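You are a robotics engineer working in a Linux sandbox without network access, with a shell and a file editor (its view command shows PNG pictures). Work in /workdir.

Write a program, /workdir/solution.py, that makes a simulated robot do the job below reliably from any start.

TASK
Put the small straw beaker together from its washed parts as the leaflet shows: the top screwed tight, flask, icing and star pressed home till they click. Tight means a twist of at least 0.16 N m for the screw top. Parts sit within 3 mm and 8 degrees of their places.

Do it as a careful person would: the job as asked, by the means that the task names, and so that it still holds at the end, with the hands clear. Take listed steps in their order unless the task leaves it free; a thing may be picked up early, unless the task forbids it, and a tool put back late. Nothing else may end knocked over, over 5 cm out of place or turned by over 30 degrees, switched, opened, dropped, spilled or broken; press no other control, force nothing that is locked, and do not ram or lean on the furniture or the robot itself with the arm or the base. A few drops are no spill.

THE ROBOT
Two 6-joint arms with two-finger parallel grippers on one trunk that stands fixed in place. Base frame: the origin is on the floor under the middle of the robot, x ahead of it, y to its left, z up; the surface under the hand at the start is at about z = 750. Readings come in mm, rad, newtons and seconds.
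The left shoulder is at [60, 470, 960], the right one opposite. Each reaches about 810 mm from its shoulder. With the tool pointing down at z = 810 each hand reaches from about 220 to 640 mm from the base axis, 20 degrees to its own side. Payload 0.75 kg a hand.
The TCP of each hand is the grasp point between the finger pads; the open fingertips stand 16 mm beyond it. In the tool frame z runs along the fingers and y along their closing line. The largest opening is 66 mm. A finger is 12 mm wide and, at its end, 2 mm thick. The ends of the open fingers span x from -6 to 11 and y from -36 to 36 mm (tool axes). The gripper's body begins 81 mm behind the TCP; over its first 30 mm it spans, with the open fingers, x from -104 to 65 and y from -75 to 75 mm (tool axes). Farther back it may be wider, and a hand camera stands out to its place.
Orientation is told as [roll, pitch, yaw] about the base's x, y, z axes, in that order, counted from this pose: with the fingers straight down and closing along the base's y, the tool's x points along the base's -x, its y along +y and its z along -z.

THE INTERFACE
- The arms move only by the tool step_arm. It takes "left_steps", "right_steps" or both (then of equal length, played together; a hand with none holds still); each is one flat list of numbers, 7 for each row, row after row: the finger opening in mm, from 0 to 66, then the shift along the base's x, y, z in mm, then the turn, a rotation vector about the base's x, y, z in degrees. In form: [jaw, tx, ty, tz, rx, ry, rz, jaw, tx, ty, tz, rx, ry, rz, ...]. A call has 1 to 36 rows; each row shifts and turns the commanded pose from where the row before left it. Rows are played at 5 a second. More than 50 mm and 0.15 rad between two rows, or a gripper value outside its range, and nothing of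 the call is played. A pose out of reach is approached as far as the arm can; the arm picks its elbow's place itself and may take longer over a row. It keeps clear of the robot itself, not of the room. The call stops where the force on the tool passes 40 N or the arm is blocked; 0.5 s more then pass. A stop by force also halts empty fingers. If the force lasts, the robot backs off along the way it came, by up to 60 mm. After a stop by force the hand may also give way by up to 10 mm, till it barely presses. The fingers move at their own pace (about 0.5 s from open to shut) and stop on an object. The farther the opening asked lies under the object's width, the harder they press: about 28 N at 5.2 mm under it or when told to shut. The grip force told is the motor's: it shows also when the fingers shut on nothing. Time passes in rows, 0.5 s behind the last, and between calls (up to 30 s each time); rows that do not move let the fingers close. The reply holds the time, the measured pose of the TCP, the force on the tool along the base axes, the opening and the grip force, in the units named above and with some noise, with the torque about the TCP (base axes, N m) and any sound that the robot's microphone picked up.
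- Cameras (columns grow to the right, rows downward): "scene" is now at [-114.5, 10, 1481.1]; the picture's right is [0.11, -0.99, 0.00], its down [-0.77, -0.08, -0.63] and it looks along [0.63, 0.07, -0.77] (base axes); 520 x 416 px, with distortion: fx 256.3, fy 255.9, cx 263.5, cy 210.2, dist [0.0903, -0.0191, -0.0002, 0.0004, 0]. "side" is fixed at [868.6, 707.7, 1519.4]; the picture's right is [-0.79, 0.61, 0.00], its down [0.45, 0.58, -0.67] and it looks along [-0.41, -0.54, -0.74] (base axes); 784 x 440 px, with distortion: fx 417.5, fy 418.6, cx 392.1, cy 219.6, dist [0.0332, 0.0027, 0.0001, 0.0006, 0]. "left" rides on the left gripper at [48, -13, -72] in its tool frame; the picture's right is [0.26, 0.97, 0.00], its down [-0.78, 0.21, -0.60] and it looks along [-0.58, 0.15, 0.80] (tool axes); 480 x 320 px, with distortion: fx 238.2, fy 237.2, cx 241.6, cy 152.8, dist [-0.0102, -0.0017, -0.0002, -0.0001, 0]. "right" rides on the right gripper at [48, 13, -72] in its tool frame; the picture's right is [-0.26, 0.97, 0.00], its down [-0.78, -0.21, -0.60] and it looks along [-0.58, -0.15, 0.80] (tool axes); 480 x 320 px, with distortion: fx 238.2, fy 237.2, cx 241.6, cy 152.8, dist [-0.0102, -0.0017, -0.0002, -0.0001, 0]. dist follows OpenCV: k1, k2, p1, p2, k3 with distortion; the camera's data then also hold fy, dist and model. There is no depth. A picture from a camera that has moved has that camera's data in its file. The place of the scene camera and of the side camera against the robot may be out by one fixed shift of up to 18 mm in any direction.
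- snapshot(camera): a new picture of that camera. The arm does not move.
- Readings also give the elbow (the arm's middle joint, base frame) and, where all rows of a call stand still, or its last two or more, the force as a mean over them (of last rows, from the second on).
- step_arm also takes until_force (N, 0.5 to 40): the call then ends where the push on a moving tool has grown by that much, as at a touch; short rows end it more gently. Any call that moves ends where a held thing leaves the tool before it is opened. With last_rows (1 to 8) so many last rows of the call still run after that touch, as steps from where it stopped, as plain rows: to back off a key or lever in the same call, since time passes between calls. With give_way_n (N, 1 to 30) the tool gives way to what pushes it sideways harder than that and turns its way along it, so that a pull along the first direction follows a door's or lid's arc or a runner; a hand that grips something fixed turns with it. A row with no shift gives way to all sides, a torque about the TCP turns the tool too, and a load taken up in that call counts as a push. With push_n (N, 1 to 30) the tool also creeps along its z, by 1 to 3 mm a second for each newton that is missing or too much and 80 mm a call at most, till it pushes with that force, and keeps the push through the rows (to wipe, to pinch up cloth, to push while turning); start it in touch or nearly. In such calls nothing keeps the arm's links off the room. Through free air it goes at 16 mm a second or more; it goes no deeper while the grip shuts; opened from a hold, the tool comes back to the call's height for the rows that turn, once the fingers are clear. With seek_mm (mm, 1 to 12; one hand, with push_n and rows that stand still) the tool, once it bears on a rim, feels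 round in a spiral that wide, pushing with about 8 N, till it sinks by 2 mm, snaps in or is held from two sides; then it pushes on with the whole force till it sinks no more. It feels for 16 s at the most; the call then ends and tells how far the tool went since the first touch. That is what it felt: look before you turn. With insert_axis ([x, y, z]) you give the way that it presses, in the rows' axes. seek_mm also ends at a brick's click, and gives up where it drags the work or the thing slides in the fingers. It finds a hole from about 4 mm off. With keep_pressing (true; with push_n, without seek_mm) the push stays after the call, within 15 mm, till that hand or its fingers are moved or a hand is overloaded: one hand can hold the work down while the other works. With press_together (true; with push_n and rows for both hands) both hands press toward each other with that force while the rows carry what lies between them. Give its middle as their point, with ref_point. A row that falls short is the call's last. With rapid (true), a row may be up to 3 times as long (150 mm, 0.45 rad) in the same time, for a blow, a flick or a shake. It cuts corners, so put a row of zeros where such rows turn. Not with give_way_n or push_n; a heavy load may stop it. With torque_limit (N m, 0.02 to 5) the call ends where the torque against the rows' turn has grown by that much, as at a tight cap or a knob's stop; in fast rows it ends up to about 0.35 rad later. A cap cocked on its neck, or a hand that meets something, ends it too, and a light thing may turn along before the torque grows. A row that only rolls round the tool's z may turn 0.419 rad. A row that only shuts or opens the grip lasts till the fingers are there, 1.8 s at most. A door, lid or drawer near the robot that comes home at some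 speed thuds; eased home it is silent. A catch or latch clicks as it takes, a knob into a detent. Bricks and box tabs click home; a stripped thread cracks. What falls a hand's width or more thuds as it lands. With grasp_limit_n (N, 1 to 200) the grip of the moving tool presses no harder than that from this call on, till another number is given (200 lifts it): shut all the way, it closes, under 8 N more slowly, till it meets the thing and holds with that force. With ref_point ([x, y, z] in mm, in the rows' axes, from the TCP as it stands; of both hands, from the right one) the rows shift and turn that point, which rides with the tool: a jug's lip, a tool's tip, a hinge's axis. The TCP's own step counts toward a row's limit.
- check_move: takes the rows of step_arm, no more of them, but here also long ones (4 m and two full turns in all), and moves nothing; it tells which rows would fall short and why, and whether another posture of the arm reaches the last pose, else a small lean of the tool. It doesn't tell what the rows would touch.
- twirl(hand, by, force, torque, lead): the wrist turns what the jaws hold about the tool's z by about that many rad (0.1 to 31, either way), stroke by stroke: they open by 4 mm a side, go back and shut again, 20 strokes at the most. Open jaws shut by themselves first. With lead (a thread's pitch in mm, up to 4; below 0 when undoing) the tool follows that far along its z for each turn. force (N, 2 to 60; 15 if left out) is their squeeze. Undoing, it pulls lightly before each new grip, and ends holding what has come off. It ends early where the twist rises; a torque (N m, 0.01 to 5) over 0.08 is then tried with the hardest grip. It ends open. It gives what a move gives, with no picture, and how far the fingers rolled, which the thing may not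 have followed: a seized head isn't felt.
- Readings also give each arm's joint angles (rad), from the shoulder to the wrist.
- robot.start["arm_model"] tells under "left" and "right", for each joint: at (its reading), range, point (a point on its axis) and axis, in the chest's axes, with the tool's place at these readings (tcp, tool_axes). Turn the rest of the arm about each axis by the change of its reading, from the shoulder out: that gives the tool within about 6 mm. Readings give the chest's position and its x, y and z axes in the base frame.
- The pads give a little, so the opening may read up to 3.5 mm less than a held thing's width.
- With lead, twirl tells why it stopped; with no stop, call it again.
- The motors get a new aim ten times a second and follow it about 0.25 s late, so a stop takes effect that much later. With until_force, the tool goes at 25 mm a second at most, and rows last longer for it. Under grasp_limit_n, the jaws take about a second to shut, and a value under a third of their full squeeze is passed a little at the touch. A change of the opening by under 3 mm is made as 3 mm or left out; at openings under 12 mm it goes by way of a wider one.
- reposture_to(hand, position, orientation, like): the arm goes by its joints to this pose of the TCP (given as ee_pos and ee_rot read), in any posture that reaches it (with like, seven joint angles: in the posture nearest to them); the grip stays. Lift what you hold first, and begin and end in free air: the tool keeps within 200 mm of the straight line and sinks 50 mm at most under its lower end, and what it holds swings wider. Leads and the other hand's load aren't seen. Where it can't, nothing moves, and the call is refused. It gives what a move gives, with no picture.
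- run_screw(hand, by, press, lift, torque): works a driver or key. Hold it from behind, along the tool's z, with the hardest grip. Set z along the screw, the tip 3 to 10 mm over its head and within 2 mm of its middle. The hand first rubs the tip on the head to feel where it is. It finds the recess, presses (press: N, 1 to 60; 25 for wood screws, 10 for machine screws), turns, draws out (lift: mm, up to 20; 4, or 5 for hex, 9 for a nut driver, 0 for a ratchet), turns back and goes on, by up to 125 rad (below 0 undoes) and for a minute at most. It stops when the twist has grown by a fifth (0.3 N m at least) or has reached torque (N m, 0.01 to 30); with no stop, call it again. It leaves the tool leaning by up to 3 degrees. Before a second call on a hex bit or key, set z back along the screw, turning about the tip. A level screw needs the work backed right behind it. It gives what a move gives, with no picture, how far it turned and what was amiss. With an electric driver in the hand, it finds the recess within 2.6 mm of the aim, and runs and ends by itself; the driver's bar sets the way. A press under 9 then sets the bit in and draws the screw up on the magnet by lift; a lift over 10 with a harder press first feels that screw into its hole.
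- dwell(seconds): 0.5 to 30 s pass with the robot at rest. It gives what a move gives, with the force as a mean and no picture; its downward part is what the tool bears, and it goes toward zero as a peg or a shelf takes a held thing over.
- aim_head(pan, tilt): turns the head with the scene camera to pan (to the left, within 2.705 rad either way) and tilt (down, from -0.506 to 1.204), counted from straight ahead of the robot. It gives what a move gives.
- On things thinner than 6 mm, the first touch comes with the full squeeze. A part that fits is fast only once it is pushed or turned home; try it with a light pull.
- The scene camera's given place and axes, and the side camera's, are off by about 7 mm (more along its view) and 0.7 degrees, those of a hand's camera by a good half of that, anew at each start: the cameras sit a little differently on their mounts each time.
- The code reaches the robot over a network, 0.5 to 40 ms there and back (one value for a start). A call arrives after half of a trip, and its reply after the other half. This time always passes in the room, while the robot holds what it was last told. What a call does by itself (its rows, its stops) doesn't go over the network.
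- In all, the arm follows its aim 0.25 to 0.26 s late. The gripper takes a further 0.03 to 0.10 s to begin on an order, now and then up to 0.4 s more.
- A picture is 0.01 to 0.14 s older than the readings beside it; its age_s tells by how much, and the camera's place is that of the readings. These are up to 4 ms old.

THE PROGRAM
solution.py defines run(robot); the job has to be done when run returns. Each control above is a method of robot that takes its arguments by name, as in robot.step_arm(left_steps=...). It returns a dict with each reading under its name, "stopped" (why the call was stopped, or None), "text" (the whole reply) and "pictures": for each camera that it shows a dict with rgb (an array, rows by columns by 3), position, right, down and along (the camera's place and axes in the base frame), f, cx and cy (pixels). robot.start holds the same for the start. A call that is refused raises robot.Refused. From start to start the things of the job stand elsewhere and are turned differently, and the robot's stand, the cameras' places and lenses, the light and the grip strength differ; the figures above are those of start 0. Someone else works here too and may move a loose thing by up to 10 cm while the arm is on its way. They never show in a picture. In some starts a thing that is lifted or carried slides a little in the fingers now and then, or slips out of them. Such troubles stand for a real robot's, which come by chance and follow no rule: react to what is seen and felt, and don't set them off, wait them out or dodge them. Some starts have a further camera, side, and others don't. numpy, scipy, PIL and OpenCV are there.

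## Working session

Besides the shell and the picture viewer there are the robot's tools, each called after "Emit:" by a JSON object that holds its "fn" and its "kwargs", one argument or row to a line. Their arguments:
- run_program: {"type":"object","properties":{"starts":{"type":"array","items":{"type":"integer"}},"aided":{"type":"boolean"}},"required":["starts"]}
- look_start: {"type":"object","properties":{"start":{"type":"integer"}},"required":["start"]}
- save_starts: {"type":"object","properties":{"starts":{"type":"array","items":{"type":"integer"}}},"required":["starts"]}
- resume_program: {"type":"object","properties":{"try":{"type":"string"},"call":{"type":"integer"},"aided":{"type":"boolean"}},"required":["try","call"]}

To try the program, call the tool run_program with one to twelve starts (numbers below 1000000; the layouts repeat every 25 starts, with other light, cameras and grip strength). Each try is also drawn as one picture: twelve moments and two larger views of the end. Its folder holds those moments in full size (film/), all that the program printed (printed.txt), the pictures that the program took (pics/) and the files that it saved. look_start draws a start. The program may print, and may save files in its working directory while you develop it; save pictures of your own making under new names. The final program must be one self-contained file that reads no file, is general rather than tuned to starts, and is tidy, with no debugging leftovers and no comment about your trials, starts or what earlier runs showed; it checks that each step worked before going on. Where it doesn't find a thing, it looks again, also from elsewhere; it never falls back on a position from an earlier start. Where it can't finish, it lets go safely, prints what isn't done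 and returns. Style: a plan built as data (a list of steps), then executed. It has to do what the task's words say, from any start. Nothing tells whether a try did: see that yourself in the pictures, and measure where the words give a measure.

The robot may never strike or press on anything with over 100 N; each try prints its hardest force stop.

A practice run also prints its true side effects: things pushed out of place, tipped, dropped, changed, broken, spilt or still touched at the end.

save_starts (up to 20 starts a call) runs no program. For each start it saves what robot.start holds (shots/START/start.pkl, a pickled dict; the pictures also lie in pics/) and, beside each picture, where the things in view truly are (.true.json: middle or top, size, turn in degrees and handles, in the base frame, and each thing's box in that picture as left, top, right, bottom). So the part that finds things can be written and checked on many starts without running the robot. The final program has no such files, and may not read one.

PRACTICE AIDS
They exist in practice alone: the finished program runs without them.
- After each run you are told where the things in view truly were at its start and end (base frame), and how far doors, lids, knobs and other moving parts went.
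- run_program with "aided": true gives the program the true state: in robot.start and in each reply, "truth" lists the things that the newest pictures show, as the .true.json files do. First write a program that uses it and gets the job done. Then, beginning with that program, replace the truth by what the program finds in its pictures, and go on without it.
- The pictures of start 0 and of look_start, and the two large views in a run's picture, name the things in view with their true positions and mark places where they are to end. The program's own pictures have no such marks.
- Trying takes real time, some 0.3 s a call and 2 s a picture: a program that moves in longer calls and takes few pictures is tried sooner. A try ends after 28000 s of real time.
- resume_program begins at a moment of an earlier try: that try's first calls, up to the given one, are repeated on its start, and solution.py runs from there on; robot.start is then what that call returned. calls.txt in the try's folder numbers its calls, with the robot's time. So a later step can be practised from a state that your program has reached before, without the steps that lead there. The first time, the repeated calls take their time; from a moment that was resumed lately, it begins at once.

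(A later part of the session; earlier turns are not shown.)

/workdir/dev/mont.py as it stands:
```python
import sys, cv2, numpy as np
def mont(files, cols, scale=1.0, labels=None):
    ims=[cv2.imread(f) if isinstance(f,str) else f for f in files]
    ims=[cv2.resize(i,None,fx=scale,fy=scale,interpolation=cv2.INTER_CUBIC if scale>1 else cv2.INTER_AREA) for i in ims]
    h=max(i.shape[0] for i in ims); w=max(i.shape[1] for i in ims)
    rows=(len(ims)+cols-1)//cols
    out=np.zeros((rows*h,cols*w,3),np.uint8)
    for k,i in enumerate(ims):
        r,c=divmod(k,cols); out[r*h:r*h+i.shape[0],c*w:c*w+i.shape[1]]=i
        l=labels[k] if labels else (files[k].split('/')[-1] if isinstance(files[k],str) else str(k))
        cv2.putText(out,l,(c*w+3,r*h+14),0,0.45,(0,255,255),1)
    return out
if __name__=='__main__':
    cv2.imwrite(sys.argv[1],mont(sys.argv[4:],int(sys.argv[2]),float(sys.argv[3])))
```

```bash
cd /workdir; for s in 212 213 214 217; do echo "--- $s"; grep -E "pick seal|pinch|SETBACK seal|== (seal|top) |seal at|board moved" runs/047_start$s/notes.txt | cut -c1-190 | sed 's/np.float64//g' | head -34; done
```

```text
--- 212
410 == seal call 336 cpu 69 real 604
410 pick seal right cost 2.1 direct True lean 30 open 17.5 tool z [-0.09  0.48 -0.87] q [  36.   24.  119.   48.   35. -104.]
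419   m050 0.93 seal at [ 351.4 -168.5  772.6] tilt 0.4 d [0.3 0.6 0.9] [ 0.9 -0.1 -0.6] sq -0.00 true-est [-2.4 -0.4 -1. ] tilt 0
443   m052 0.96 seal at [ 351.7 -169.4  773.7] tilt 0.1 d [ 0.2 -0.8  1.1] [-0.3 -0.4  3. ] sq -0.00 true-est [-3.6  0.4 -2.1] tilt 0
452  pinch attempt 2.1 1.8 out -1.0 w 7.4
458   m054 0.96 seal at [ 350.6 -169.4  773.9] tilt 0.0 d [-1.  -0.   0.2] [-0.1  0.1  1.4] sq -0.00 true-est [-2.6  0.4 -2.3] tilt 0
466  pinch attempt 1.9 1.5 out 0.4 w 7.4
471   m056 0.94 seal at [ 350.5 -169.4  773.9] tilt 0.2 d [-0.1  0.  -0. ] [ 0.2  0.  -0.4] sq -0.00 true-est [-2.5  0.4 -2.3] tilt 0
480  pinch attempt 1.6 1.9 out 0.3 w 7.4
485   m058 0.95 seal at [ 350.8 -169.3  773.8] tilt 0.2 d [ 0.3  0.1 -0.1] [ 0.  -0.1 -0.3] sq -0.00 true-est [-2.8  0.3 -2.2] tilt 0
503  pinch attempt 1.8 1.9 out -0.3 w 7.4
506 SETBACK seal: the fingers missed
513 pick seal right cost 1.8 direct True lean 30 open 27.5 tool z [-0.24  0.44 -0.86] q [  34.   27.  113.   39.   47. -115.]
515   m060 0.95 seal at [ 350.8 -168.6  774.2] tilt 0.1 d [-0.1  0.7  0.4] [-0.3 -0.  -0.9] sq -0.00 true-est [-2.8 -0.4 -2.6] tilt 0
534   m062 0.95 seal at [ 349.5 -169.   774.2] tilt 0.2 d [-1.3 -0.4  0. ] [0.3 0.2 0.9] sq 0.00 true-est [-1.5 -1.  -2.6] tilt 0
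549  pinch attempt 0.9 1.0 out 0.7 w 6.7
550  pinched 1.9 at ((0.8307066415083), array([-1.4101503 , -0.70249187,  0.        ]))
554   m064 0.86 seal at [ 349.1 -172.7  814.8] tilt 4.0 d [ 0.1  0.1 -0.4] [-0.4  0.1 -0.1] sq -0.00 true-est [-1.2  1.7 -2.2] tilt 4
577   m067 0.89 seal at [299.3 -55.6 907.2] tilt 0.2 d [ 0.1 -0.7  1.7] [-0.2 -0.3  0.1] sq -0.00 true-est [-3.3 -0.4 -1.6] tilt 1
577   m067 0.90 seal at [299.1 -55.9 907.5] tilt 0.4 d [ 0.2 -0.5  1.3] [-0.4 -0.3  0.2] sq -0.00 true-est [-3.2 -0.1 -1.9] tilt 1
602  seal attempt 0: -2.0 of 1.4 left; [0.5 0.3 0. ]
608   m069 0.85 seal at [301.9 -58.1 893.2] tilt 0.3 d [ 0.  -0.9  1.7] [ 0.3 -0.1  0.5] sq -0.00 true-est [-3.9 -1.9 -1.6] tilt 0
608 == top call 576 cpu 77 real 833
655   m074 0.72 seal at [299.3 -56.6 892.1] tilt 0.5 d [-0.1 -1.  -0.1] [0. 0. 0.] sq -0.00 true-est [-1.3 -3.4 -0.5] tilt 0
655   m074 0.70 seal at [299.5 -56.4 892. ] tilt 0.5 d [ 0.  -0.9 -0.1] [ 0. -0. -0.] sq 0.00 true-est [-1.5 -3.6 -0.4] tilt 0
681   m076 0.00 seal at [298.7 -55.1 892.4] tilt 0.1 d [0. 0. 0.] [0. 0. 0.] sq 0.00 true-est [-0.7 -2.9 -0.8] tilt 0
698   m078 0.00 seal at [299.8 -57.2 893. ] tilt 0.6 d [0. 0. 0.] [0. 0. 0.] sq 0.00 true-est [-1.8 -0.8 -1.4] tilt 0
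711   m080 0.00 seal at [304.5 -60.9 893.2] tilt 1.3 d [0. 0. 0.] [0. 0. 0.] sq 0.00 true-est [-4.5  2.  -1.6] tilt 1
711   m080 0.00 seal at [304.1 -61.  893.3] tilt 1.1 d [0. 0. 0.] [0. 0. 0.] sq 0.00 true-est [-4.1  2.  -1.7] tilt 1
811   m082 0.00 seal at [302.6 -60.2 893.8] tilt 0.5 d [0. 0. 0.] [0. 0. 0.] sq 0.00 true-est [-3.6 -0.8 -2.2] tilt 0
--- 213
470 == seal call 373 cpu 147 real 751
470 pick seal right cost 2.2 direct True lean 30 open 17.5 tool z [ 0.08  0.49 -0.87] q [ 40.  36.  95.  38.  30. -68.]
481   m052 0.94 seal at [445.6 -83.9 772.3] tilt 0.4 d [ 0.9  0.4 -0. ] [ 0.1 -0.6 -0.1] sq 0.00 true-est [-2.6 -0.1 -0.7] tilt 0
503   m054 0.94 seal at [445.4 -83.4 772.2] tilt 0.4 d [-0.2  0.5 -0.2] [ 0.5 -0.5 -1.9] sq 0.00 true-est [-3.4  0.4 -0.6] tilt 0
511  pinch attempt 2.2 2.2 out 0.1 w 7.6
519   m056 0.92 seal at [445.2 -83.4 771.8] tilt 0.5 d [-0.2  0.  -0.4] [ 0.1 -0.2  1.2] sq -0.00 true-est [-3.2  0.4 -0.2] tilt 0
534  pinch attempt 2.8 2.7 out -0.3 w 7.6
541   m058 0.90 seal at [445.3 -83.2 772. ] tilt 0.6 d [0.1 0.2 0.2] [-0.  -0.1  2.5] sq -0.00 true-est [-3.3  0.2 -0.4] tilt 0
547  pinch attempt 2.9 3.1 out -1.2 w 7.4
555   m060 0.92 seal at [445.3 -82.9 771.9] tilt 0.7 d [-0.   0.3 -0.1] [ 0.2  0.1 -0.2] sq -0.00 true-est [-3.2 -0.1 -0.3] tilt 0
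579  pinch attempt 2.7 2.7 out -0.4 w 7.4
582 SETBACK seal: the fingers missed
590 pick seal right cost 2.3 direct True lean 30 open 17.5 tool z [ 0.09  0.5  -0.86] q [ 40.  36.  96.  40.  29. -72.]
591   m062 0.94 seal at [444.6 -83.6 772. ] tilt 0.3 d [-0.7 -0.6  0.1] [-0.4  0.1  1.3] sq 0.00 true-est [-2.6  0.6 -0.4] tilt 0
612   m064 0.92 seal at [444.3 -82.9 772.1] tilt 0.6 d [-0.3  0.7  0. ] [ 0.2 -0.2  1. ] sq -0.00 true-est [-3.3 -0.1 -0.5] tilt 0
630  pinch attempt 0.0 -1.0 out 0.2 w 6.0
631  pinched 2.4 at ((-1.2000427294186693), array([-0.4950774 ,  0.36544013,  0.        ]))
637   m066 0.94 seal at [443.5 -82.7 814.3] tilt 1.8 d [-0.2 -0.3  0.6] [-0.1  0.2 -0.9] sq -0.00 true-est [-2.4 -1.3  0.3] tilt 1
655   m069 0.89 seal at [305.7 -68.4 907.4] tilt 3.7 d [ 1.   0.7 -0.1] [-2.7 -2.   1.9] sq -0.00 true-est [-0.8 -0.5  0.2] tilt 4
668  seal attempt 0: -0.2 of 0.1 left; [-1.3 -0.6  0. ]
676   m071 0.83 seal at [305.  -67.3 891.5] tilt 0.2 d [-1.9 -0.6 -1.4] [-0.4 -0.4 -0.4] sq 0.00 true-est [-2.   0.3  0.1] tilt 0
676 == top call 628 cpu 153 real 960
726   m076 0.67 seal at [304.6 -64.4 892.4] tilt 0.4 d [-0.1  0.  -0.2] [ 0. -0. -0.] sq -0.00 true-est [-1.6 -2.6 -0.8] tilt 0
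726   m076 0.69 seal at [304.5 -64.4 892.5] tilt 0.4 d [-0.1  0.  -0.1] [ 0. -0.  0.] sq -0.00 true-est [-1.5 -2.6 -0.9] tilt 0
751   m078 0.00 seal at [305.1 -66.1 893.6] tilt 0.4 d [0. 0. 0.] [0. 0. 0.] sq 0.00 true-est [-2.1 -0.9 -2. ] tilt 0
766   m080 0.00 seal at [303.3 -66.6 893.1] tilt 0.7 d [0. 0. 0.] [0. 0. 0.] sq 0.00 true-est [-0.3 -0.4 -1.5] tilt 0
778   m082 0.00 seal at [305.3 -68.7 891.7] tilt 0.1 d [0. 0. 0.] [0. 0. 0.] sq 0.00 true-est [-1.3  0.7 -0.1] tilt 0
778   m082 0.00 seal at [305.1 -68.1 892.1] tilt 0.2 d [0. 0. 0.] [0. 0. 0.] sq 0.00 true-est [-1.1  0.1 -0.5] tilt 0
880   m084 0.00 seal at [306.5 -68.9 891.5] tilt 0.4 d [0. 0. 0.] [0. 0. 0.] sq 0.00 true-est [-2.5  1.9  0.1] tilt 0
--- 214
528 == seal call 439 cpu 93 real 747
528 pick seal right cost 2.0 direct True lean 30 open 17.5 tool z [-0.03  0.5  -0.86] q [ 43.  35.  96.  45.  36. -85.]
536   m069 0.93 seal at [399.2 -57.7 772.8] tilt 0.2 d [0.6 0.9 0.1] [-0.6 -0.3  1.1] sq -0.00 true-est [-4.2 -1.3 -1.2] tilt 0
556   m071 0.93 seal at [397.7 -58.1 773.3] tilt 0.1 d [-1.6 -0.4  0.5] [ 0.2 -0.1  2.6] sq -0.00 true-est [-4.7 -0.9 -1.7] tilt 0
564  pinch attempt 2.4 2.3 out -2.0 w 6.6
575   m073 0.96 seal at [397.4 -58.3 773.5] tilt 0.2 d [-0.3 -0.1  0.2] [-0.1  0.3  0.1] sq 0.00 true-est [-4.4 -0.7 -1.9] tilt 0
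585  pinch attempt 2.8 2.9 out -0.9 w 6.3
591   m075 0.95 seal at [397.6 -58.3 773.6] tilt 0.1 d [ 0.2 -0.   0.2] [ 0.  -0.1 -0.6] sq -0.00 true-est [-4.6 -0.7 -2. ] tilt 0
599  pinch attempt 2.5 2.7 out 0.1 w 6.3
604   m077 0.95 seal at [397.6 -58.6 773.6] tilt 0.2 d [ 0.1 -0.3 -0.1] [0.1 0.1 0.3] sq -0.00 true-est [-4.7 -0.4 -2. ] tilt 0
612  pinch attempt 2.1 2.4 out 0.2 w 6.6
615 SETBACK seal: the fingers missed
623 pick seal right cost 2.0 direct True lean 30 open 27.5 tool z [-0.06  0.5  -0.87] q [ 42.  36.  95.  44.  38. -87.]
624   m079 0.96 seal at [397.7 -58.5 773.2] tilt 0.3 d [ 0.   0.1 -0.4] [-0.3 -0.3  0.5] sq -0.00 true-est [-4.7 -0.5 -1.6] tilt 0
651   m081 0.90 seal at [396.7 -58.4 773.3] tilt 0.4 d [-1.   0.1  0.1] [-0.1  0.1  1.6] sq 0.00 true-est [-4.7 -0.6 -1.7] tilt 0
657  pinch attempt 2.3 2.6 out -0.9 w 6.3
666   m083 0.91 seal at [397.6 -58.6 773.3] tilt 0.3 d [ 0.9 -0.2  0. ] [0.1 0.2 0.2] sq -0.00 true-est [-4.6 -0.4 -1.7] tilt 0
671  pinch attempt 2.8 2.1 out 2.8 w 6.6
678   m085 0.94 seal at [397.7 -58.9 773.6] tilt 0.2 d [ 0.1 -0.4  0.2] [ 0.2 -0.   1. ] sq 0.00 true-est [-4.7 -1.1 -2. ] tilt 0
694  pinch attempt 1.9 1.9 out -0.1 w 6.6
701   m087 0.88 seal at [398.2 -58.8 773.7] tilt 0.4 d [0.5 0.2 0.1] [-0.   0.1 -0.9] sq -0.00 true-est [-4.2 -1.2 -2.1] tilt 0
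704  pinch attempt 2.0 2.2 out -0.2 w 6.3
708 SETBACK seal: the fingers missed
715 pick seal right cost 2.0 direct True lean 30 open 27.5 tool z [-0.21  0.45 -0.87] q [  40.   40.   87.   41.   52. -101.]
717   m089 0.96 seal at [398.5 -58.5 773.4] tilt 0.2 d [ 0.3  0.3 -0.3] [-0.1 -0.5 -0.1] sq -0.00 true-est [-4.5 -1.5 -1.8] tilt 0
736   m091 0.81 seal at [398.1 -58.5 773.7] tilt 0.1 d [-0.4 -0.1  0.3] [0.  0.2 0.6] sq 0.00 true-est [-4.1 -1.5 -2.1] tilt 0
744  pinch attempt 2.6 2.5 out 1.4 w 6.3
751   m093 0.80 seal at [398.4 -58.8 773.8] tilt 0.2 d [ 0.3 -0.2  0.1] [-0.   0.1  1. ] sq -0.00 true-est [-4.4 -1.2 -2.2] tilt 0
763  pinch attempt 2.7 3.2 out -0.9 w 6.3
768   m095 0.82 seal at [398.5 -58.4 773.7] tilt 0.2 d [ 0.1  0.4 -0.1] [ 0.  -0.1  1.4] sq 0.00 true-est [-4.5 -0.6 -2.1] tilt 0
786  pinch attempt 1.9 2.0 out -0.5 w 6.3
797   m097 0.82 seal at [399.3 -57.5 773.8] tilt 0.2 d [0.8 0.9 0.1] [ 0.2  0.  -0.7] sq 0.00 true-est [-4.3 -1.5 -2.2] tilt 0
810  pinch attempt 2.2 2.3 out -2.8 w 6.6
813 SETBACK seal: the fingers missed
--- 217
124   board moved from [ 485. -132.  791.] to [ 483. -132.  791.] true [481.0, -128.0, 791.0]
404 == seal call 320 cpu 73 real 582
404 pick seal right cost 2.2 direct True lean 30 open 27.5 tool z [ 0.11  0.49 -0.87] q [ 44.  42.  83.  33.  33. -53.]
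414   m049 0.94 seal at [453.5 -33.6 773.2] tilt 0.2 d [ 2.7 -0.5  0.6] [ 0.2 -0.5 -2.3] sq 0.00 true-est [-3.5  3.7 -1.6] tilt 0
433   m051 0.90 seal at [451.9 -33.3 773.6] tilt 0.3 d [-1.7  0.3  0.4] [ 0.1 -0.2  1.1] sq 0.00 true-est [-3.8  3.4 -2. ] tilt 0
444  pinch attempt 1.5 1.4 out -0.0 w 7.3
451   m053 0.95 seal at [451.6 -33.7 773.8] tilt 0.5 d [-0.2 -0.3  0.2] [ 0.2  0.1 -0.4] sq 0.00 true-est [-3.6  3.7 -2.2] tilt 0
460  pinch attempt 1.2 1.2 out -0.1 w 7.3
461  pinched 1.7 at ((1.3445616114697714), array([0.11106482, 1.2502365 , 0.        ]))
462 SETBACK seal: the right arm was stopped: stopped in row 1 (right hand): the held thing left the tool; the commanded pose is now the measured one
476 pick seal right cost 2.1 direct True lean 30 open 17.5 tool z [ 0.1   0.49 -0.87] q [ 43.  42.  82.  34.  34. -54.]
480   m057 0.92 seal at [452.9 -33.9 773.2] tilt 0.2 d [0.6 0.7 0.4] [ 0.2 -1.4  0.3] sq -0.00 true-est [-2.9  4.  -1.6] tilt 0
507   m059 0.92 seal at [452.7 -33.5 773.4] tilt 0.7 d [-0.2  0.4  0.2] [ 0.4 -0.4 -1.4] sq 0.00 true-est [-3.7  3.5 -1.8] tilt 0
526  pinch attempt 1.7 1.8 out -1.6 w 6.4
535   m061 0.93 seal at [453.5 -33.8 773.8] tilt 0.6 d [ 0.8 -0.3  0.4] [-0.1 -0.1 -1.3] sq 0.00 true-est [-3.5  3.8 -2.2] tilt 0
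552  pinch attempt 1.4 1.3 out -0.7 w 6.2
562   m063 0.93 seal at [453.9 -34.2 773.7] tilt 0.6 d [ 0.5 -0.4 -0.1] [-0.1  0.1 -0.6] sq 0.00 true-est [-3.9  4.2 -2.1] tilt 0
582  pinch attempt 1.3 1.3 out -0.6 w 6.4
590   m065 0.92 seal at [454.3 -34.1 773.7] tilt 0.5 d [ 0.3  0.1 -0. ] [-0.1  0.  -0.5] sq 0.00 true-est [-3.3  3.1 -2.1] tilt 0
620  pinch attempt 1.4 1.4 out -0.4 w 6.2
624 SETBACK seal: the fingers missed
633 pick seal right cost 2.0 direct True lean 30 open 17.5 tool z [ 0.15  0.48 -0.86] q [ 44.  41.  84.  31.  30. -49.]
634   m067 0.95 seal at [453.1 -34.2 773.5] tilt 0.3 d [-1.1 -0.1 -0.2] [-0.6  0.4 -1.9] sq -0.00 true-est [-3.1  4.2 -1.9] tilt 0
659   m069 0.93 seal at [452.1 -33.7 773.7] tilt 0.3 d [-1.   0.4  0.1] [ 0.5 -0.1  1.6] sq 0.00 true-est [-3.1  3.7 -2.1] tilt 0
677  pinch attempt 1.6 1.7 out -4.2 w 7.0
686   m071 0.93 seal at [450.9 -33.1 773.6] tilt 0.4 d [-1.3  0.6 -0.1] [ 0.  -0.2  0.2] sq -0.00 true-est [-2.9  4.1 -2. ] tilt 0
698  pinch attempt 0.0 0.5 out 0.6 w 7.0
700  pinched 1.7 at ((0.9404642942250803), array([-1.58396553, -0.20632221,  0.        ]))
704   m073 0.96 seal at [452.8 -33.8 815.4] tilt 0.7 d [-0.  -0.1  0.1] [0.3 0.  0.3] sq -0.00 true-est [-1.8  4.8 -0.8] tilt 1
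722   m076 0.95 seal at [298.3  -1.4 909.1] tilt 1.0 d [0.  0.1 0.5] [-1.1 -0.   0.5] sq -0.00 true-est [-2.4  4.4 -0.5] tilt 2
750  seal attempt 0: -0.9 of 1.4 left; [0.4 0.6 0. ]
756   m078 0.89 seal at [300.   -3.7 891.5] tilt 0.4 d [-0.   0.7  0.5] [ 0.4 -0.2  0. ] sq 0.00 true-est [-2.   3.7  0.1] tilt 0
756 == top call 782 cpu 83 real 930
800   m083 0.77 seal at [299.5  -1.  894. ] tilt 0.3 d [0.3 0.1 0. ] [ 0.   0.  -0.2] sq 0.00 true-est [-1.5  1.  -2.4] tilt 0
```

```bash
cd /workdir && cat dev/m.sh; ls runs/047_start214/ | grep -E "pinch|pushed" | head -20; python dev/mont.py view/a.png 3 0.62 $(ls runs/047_start214/m0{70,72,74,76,78,80,82,84,86}_*.jpg)
```

```text
#!/bin/bash
# usage: m.sh cols scale [glob] [run pattern]
d=$(ls -d /workdir/runs/${4:-0}* | tail -1); rm -f /workdir/view/a.png; python /workdir/dev/mont.py /workdir/view/a.png $1 $2 $(eval ls $d/${3:-m*}.jpg)
m070_pushed.jpg
m072_pinch.jpg
m074_pinch.jpg
m076_pinch.jpg
m078_pinch.jpg
m080_pushed.jpg
m082_pinch.jpg
m084_pinch.jpg
m086_pinch.jpg
m088_pinch.jpg
m090_pushed.jpg
m092_pinch.jpg
m094_pinch.jpg
m096_pinch.jpg
m098_pinch.jpg
m100_pushed.jpg
m102_pinch.jpg
m104_pinch.jpg
m106_pinch.jpg
m108_pinch.jpg
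```

View /workdir/view/a.png

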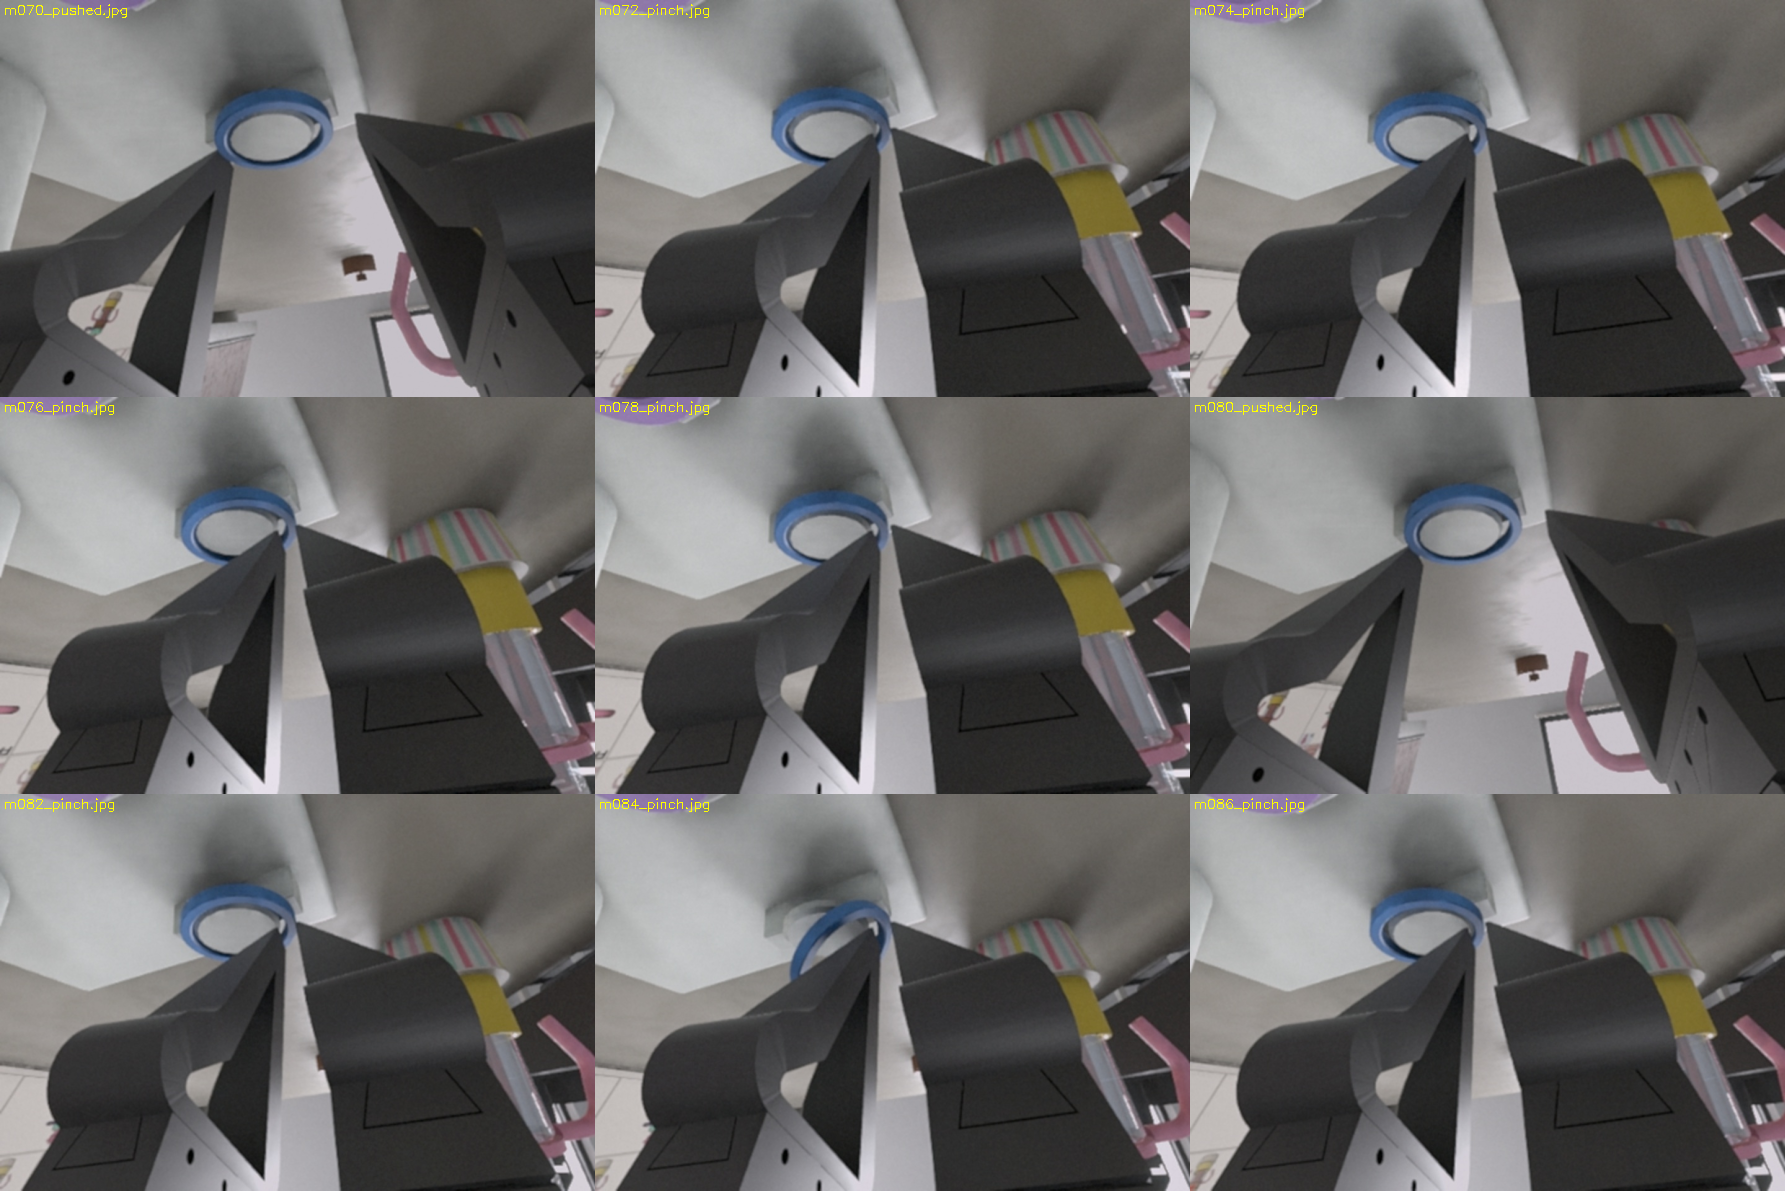

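```bash
cd /workdir && awk '$1>=556 && $1<=600' runs/047_start214/notes.txt | cut -c1-150 | grep -v "  >>" | head -120; python - <<'EOF'
import cv2,glob,numpy as np
fs=sorted(glob.glob('/workdir/runs/047_start214/m*_pinch.jpg'))[:12]
ims=[]
for f in fs:
    im=cv2.imread(f)[110:330,300:540]; im=cv2.resize(im,None,fx=1.9,fy=1.9,interpolation=cv2.INTER_CUBIC); cv2.putText(im,f[-14:-10],(5,20),0,.6,(0,255,255),1); ims.append(im)
cv2.imwrite('/workdir/view/a.png',np.vstack([np.hstack(ims[i:i+4]) for i in (0,4,8)]))
EOF
```

```text
556    glide ahead 0.7 off [ 0.9 -0.5  0. ] twist 0.0 push 0.3
556   m071 0.93 seal at [397.7 -58.1 773.3] tilt 0.1 d [-1.6 -0.4  0.5] [ 0.2 -0.1  2.6] sq -0.00 true-est [-4.7 -0.9 -1.7] tilt 0
556    glide ahead 2.7 off [-0.5 -0.9  0. ] twist 0.0 push 0.3
556    glide ahead 2.2 off [ 0.  -0.5  0. ] twist 0.0 push 1.4
557    glide ahead 1.6 off [0.6 0.1 0. ] twist 0.0 push 0.5
558    glide ahead -1.2 off [0.2 0.9 0. ] twist 0.0 push 0.0
558    glide ahead -2.2 off [-0.1  1.   0. ] twist 0.0 push 0.9
559    glide ahead -2.4 off [0.  0.5 0. ] twist 0.0 push 0.9
559    glide ahead 2.1 off [0.  0.5 0. ] twist 0.0 push 0.9
560    glide ahead 2.2 off [-0.1  0.   0. ] twist 0.0 push 0.1
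561    glide ahead 2.3 off [-0.5 -0.5  0. ] twist 0.0 push 2.8
561    glide ahead 2.3 off [-1.  -1.1  0. ] twist 0.0 push 3.9
562    glide ahead 2.3 off [-1.3 -1.6  0. ] twist 0.0 push 3.2
564    met at 2.4 push 4.9 free 0.9
564  pinch attempt 2.4 2.3 out -2.0 w 6.6
564   truth sieve [294.0, 30.0, 845.0] 0° [794.0, 896.0]
564    glide ahead 6.7 off [-1.9 -2.3  0. ] twist 0.0 push -1.8
564    glide ahead 7.7 off [1.8 0.7 0. ] twist 0.0 push 0.8
565    glide ahead 6.2 off [2.9 2.5 0. ] twist 0.0 push 1.8
566    glide ahead 5.0 off [1.2 2.1 0. ] twist 0.0 push -1.5
566    glide ahead 1.0 off [-1.  -1.2  0. ] twist 0.0 push 0.1
567    glide ahead 1.0 off [-0.3 -1.7  0. ] twist 0.0 push 2.3
568    glide ahead 1.5 off [ 0.5 -0.3  0. ] twist 0.0 push 2.6
569    glide ahead 1.5 off [0.8 0.1 0. ] twist 0.0 push 2.1
569    glide ahead 1.2 off [1.1 0.6 0. ] twist 0.8 push 1.9
570    glide ahead -0.0 off [1.6 0.9 0. ] twist 1.0 push 2.1
570    glide ahead 2.0 off [1.4 0.9 0. ] twist 1.0 push -2.1
571    glide ahead 2.6 off [-0.5 -1.2  0. ] twist 0.0 push 0.4
572    glide ahead 2.4 off [-0.5 -1.1  0. ] twist 0.0 push 1.0
572    glide ahead 2.4 off [-0.6 -1.1  0. ] twist 0.0 push 1.4
573    glide ahead 2.1 off [-0.7 -1.2  0. ] twist 0.0 push 0.2
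574    glide ahead 1.5 off [-1.2 -1.7  0. ] twist 0.0 push 1.6
574    glide ahead 1.0 off [-0.2 -1.1  0. ] twist 0.0 push -1.3
575    glide ahead -0.6 off [-0.2  0.2  0. ] twist 0.0 push -1.5
575   m073 0.96 seal at [397.4 -58.3 773.5] tilt 0.2 d [-0.3 -0.1  0.2] [-0.1  0.3  0.1] sq 0.00 true-est [-4.4 -0.7 -1.9] tilt 0
575    glide ahead 1.8 off [-0.3  0.1  0. ] twist 0.0 push -1.5
576    glide ahead 1.4 off [-0.2  0.1  0. ] twist 0.0 push 0.8
577    glide ahead 1.3 off [-0.2  0.2  0. ] twist 0.0 push 1.5
577    glide ahead 0.3 off [-0.6  0.3  0. ] twist 0.0 push 0.9
578    glide ahead 0.3 off [-1.   0.3  0. ] twist 0.0 push 0.1
579    glide ahead 0.1 off [-0.6 -0.5  0. ] twist 0.7 push 0.4
580    glide ahead -1.1 off [1.3 0.1 0. ] twist 0.0 push 0.1
580    glide ahead -0.4 off [ 2.4 -0.6  0. ] twist 0.0 push 0.2
581    glide ahead -0.4 off [1.2 0.3 0. ] twist 0.0 push 0.9
582    glide ahead 0.7 off [-0.  -0.6  0. ] twist 0.0 push 0.6
582    glide ahead 0.6 off [-0.4 -0.2  0. ] twist 0.0 push 0.3
582    glide ahead 5.1 off [-0.4 -0.2  0. ] twist 0.0 push 0.3
583    glide ahead 4.5 off [-0.8 -0.9  0. ] twist 0.8 push 1.6
584    glide ahead 3.1 off [-0.9  0.4  0. ] twist 0.0 push 1.9
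585    met at 2.8 push 5.0 free 1.1
585  pinch attempt 2.8 2.9 out -0.9 w 6.3
585   truth sieve [294.0, 30.0, 845.0] 0° [794.0, 896.0]
585    glide ahead 6.1 off [-0.9  0.4  0. ] twist 0.0 push -2.8
586    glide ahead 6.4 off [0.8 2.  0. ] twist 0.0 push 2.0
587    glide ahead 5.3 off [2.2 2.3 0. ] twist 0.9 push 1.9
588    glide ahead 2.8 off [2.3 2.2 0. ] twist 0.9 push 2.2
588    glide ahead 1.1 off [0.6 0.1 0. ] twist 0.0 push -0.4
589    glide ahead -0.2 off [-1.1 -0.7  0. ] twist 0.0 push 1.4
589    glide ahead 2.2 off [-1.3 -0.7  0. ] twist 0.0 push -1.4
590    glide ahead 2.3 off [-1.1 -1.2  0. ] twist 0.0 push -0.6
590    glide ahead 1.4 off [-1.1 -0.7  0. ] twist 0.0 push 1.1
591    glide ahead 0.6 off [-0.7 -0.6  0. ] twist 0.0 push 1.5
591   m075 0.95 seal at [397.6 -58.3 773.6] tilt 0.1 d [ 0.2 -0.   0.2] [ 0.  -0.1 -0.6] sq -0.00 true-est [-4.6 -0.7 -2. ] tilt 0
591    glide ahead 2.9 off [ 0.5 -0.6  0. ] twist 0.0 push 1.5
592    glide ahead 2.3 off [ 1.  -0.7  0. ] twist 0.0 push 1.8
593    glide ahead 0.5 off [1.8 1.1 0. ] twist 0.0 push 0.0
594    glide ahead -0.0 off [-0.2  0.5  0. ] twist 0.0 push 1.1
594    glide ahead 0.1 off [-0.7  0.2  0. ] twist 0.0 push 0.4
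595    glide ahead 0.2 off [-1.   0.8  0. ] twist 0.0 push -0.4
596    glide ahead 0.2 off [-1.   0.5  0. ] twist 0.0 push -0.3
596    glide ahead -0.1 off [ 0.4 -0.2  0. ] twist 0.0 push -0.5
596    glide ahead 4.4 off [ 0.4 -0.2  0. ] twist 0.0 push -0.5
597    glide ahead 4.8 off [-0.9 -1.8  0. ] twist 0.0 push 1.3
598    glide ahead 3.1 off [-0.4 -1.4  0. ] twist 0.0 push 0.0
599    met at 2.5 push 4.7 free 0.0
599  pinch attempt 2.5 2.7 out 0.1 w 6.3
599   truth sieve [294.0, 30.0, 845.0] 0° [794.0, 896.0]
599    glide ahead 6.3 off [ 0.2 -1.1  0. ] twist 0.0 push -1.6
600    glide ahead 6.9 off [1.9 1.3 0. ] twist 0.0 push 1.3
```

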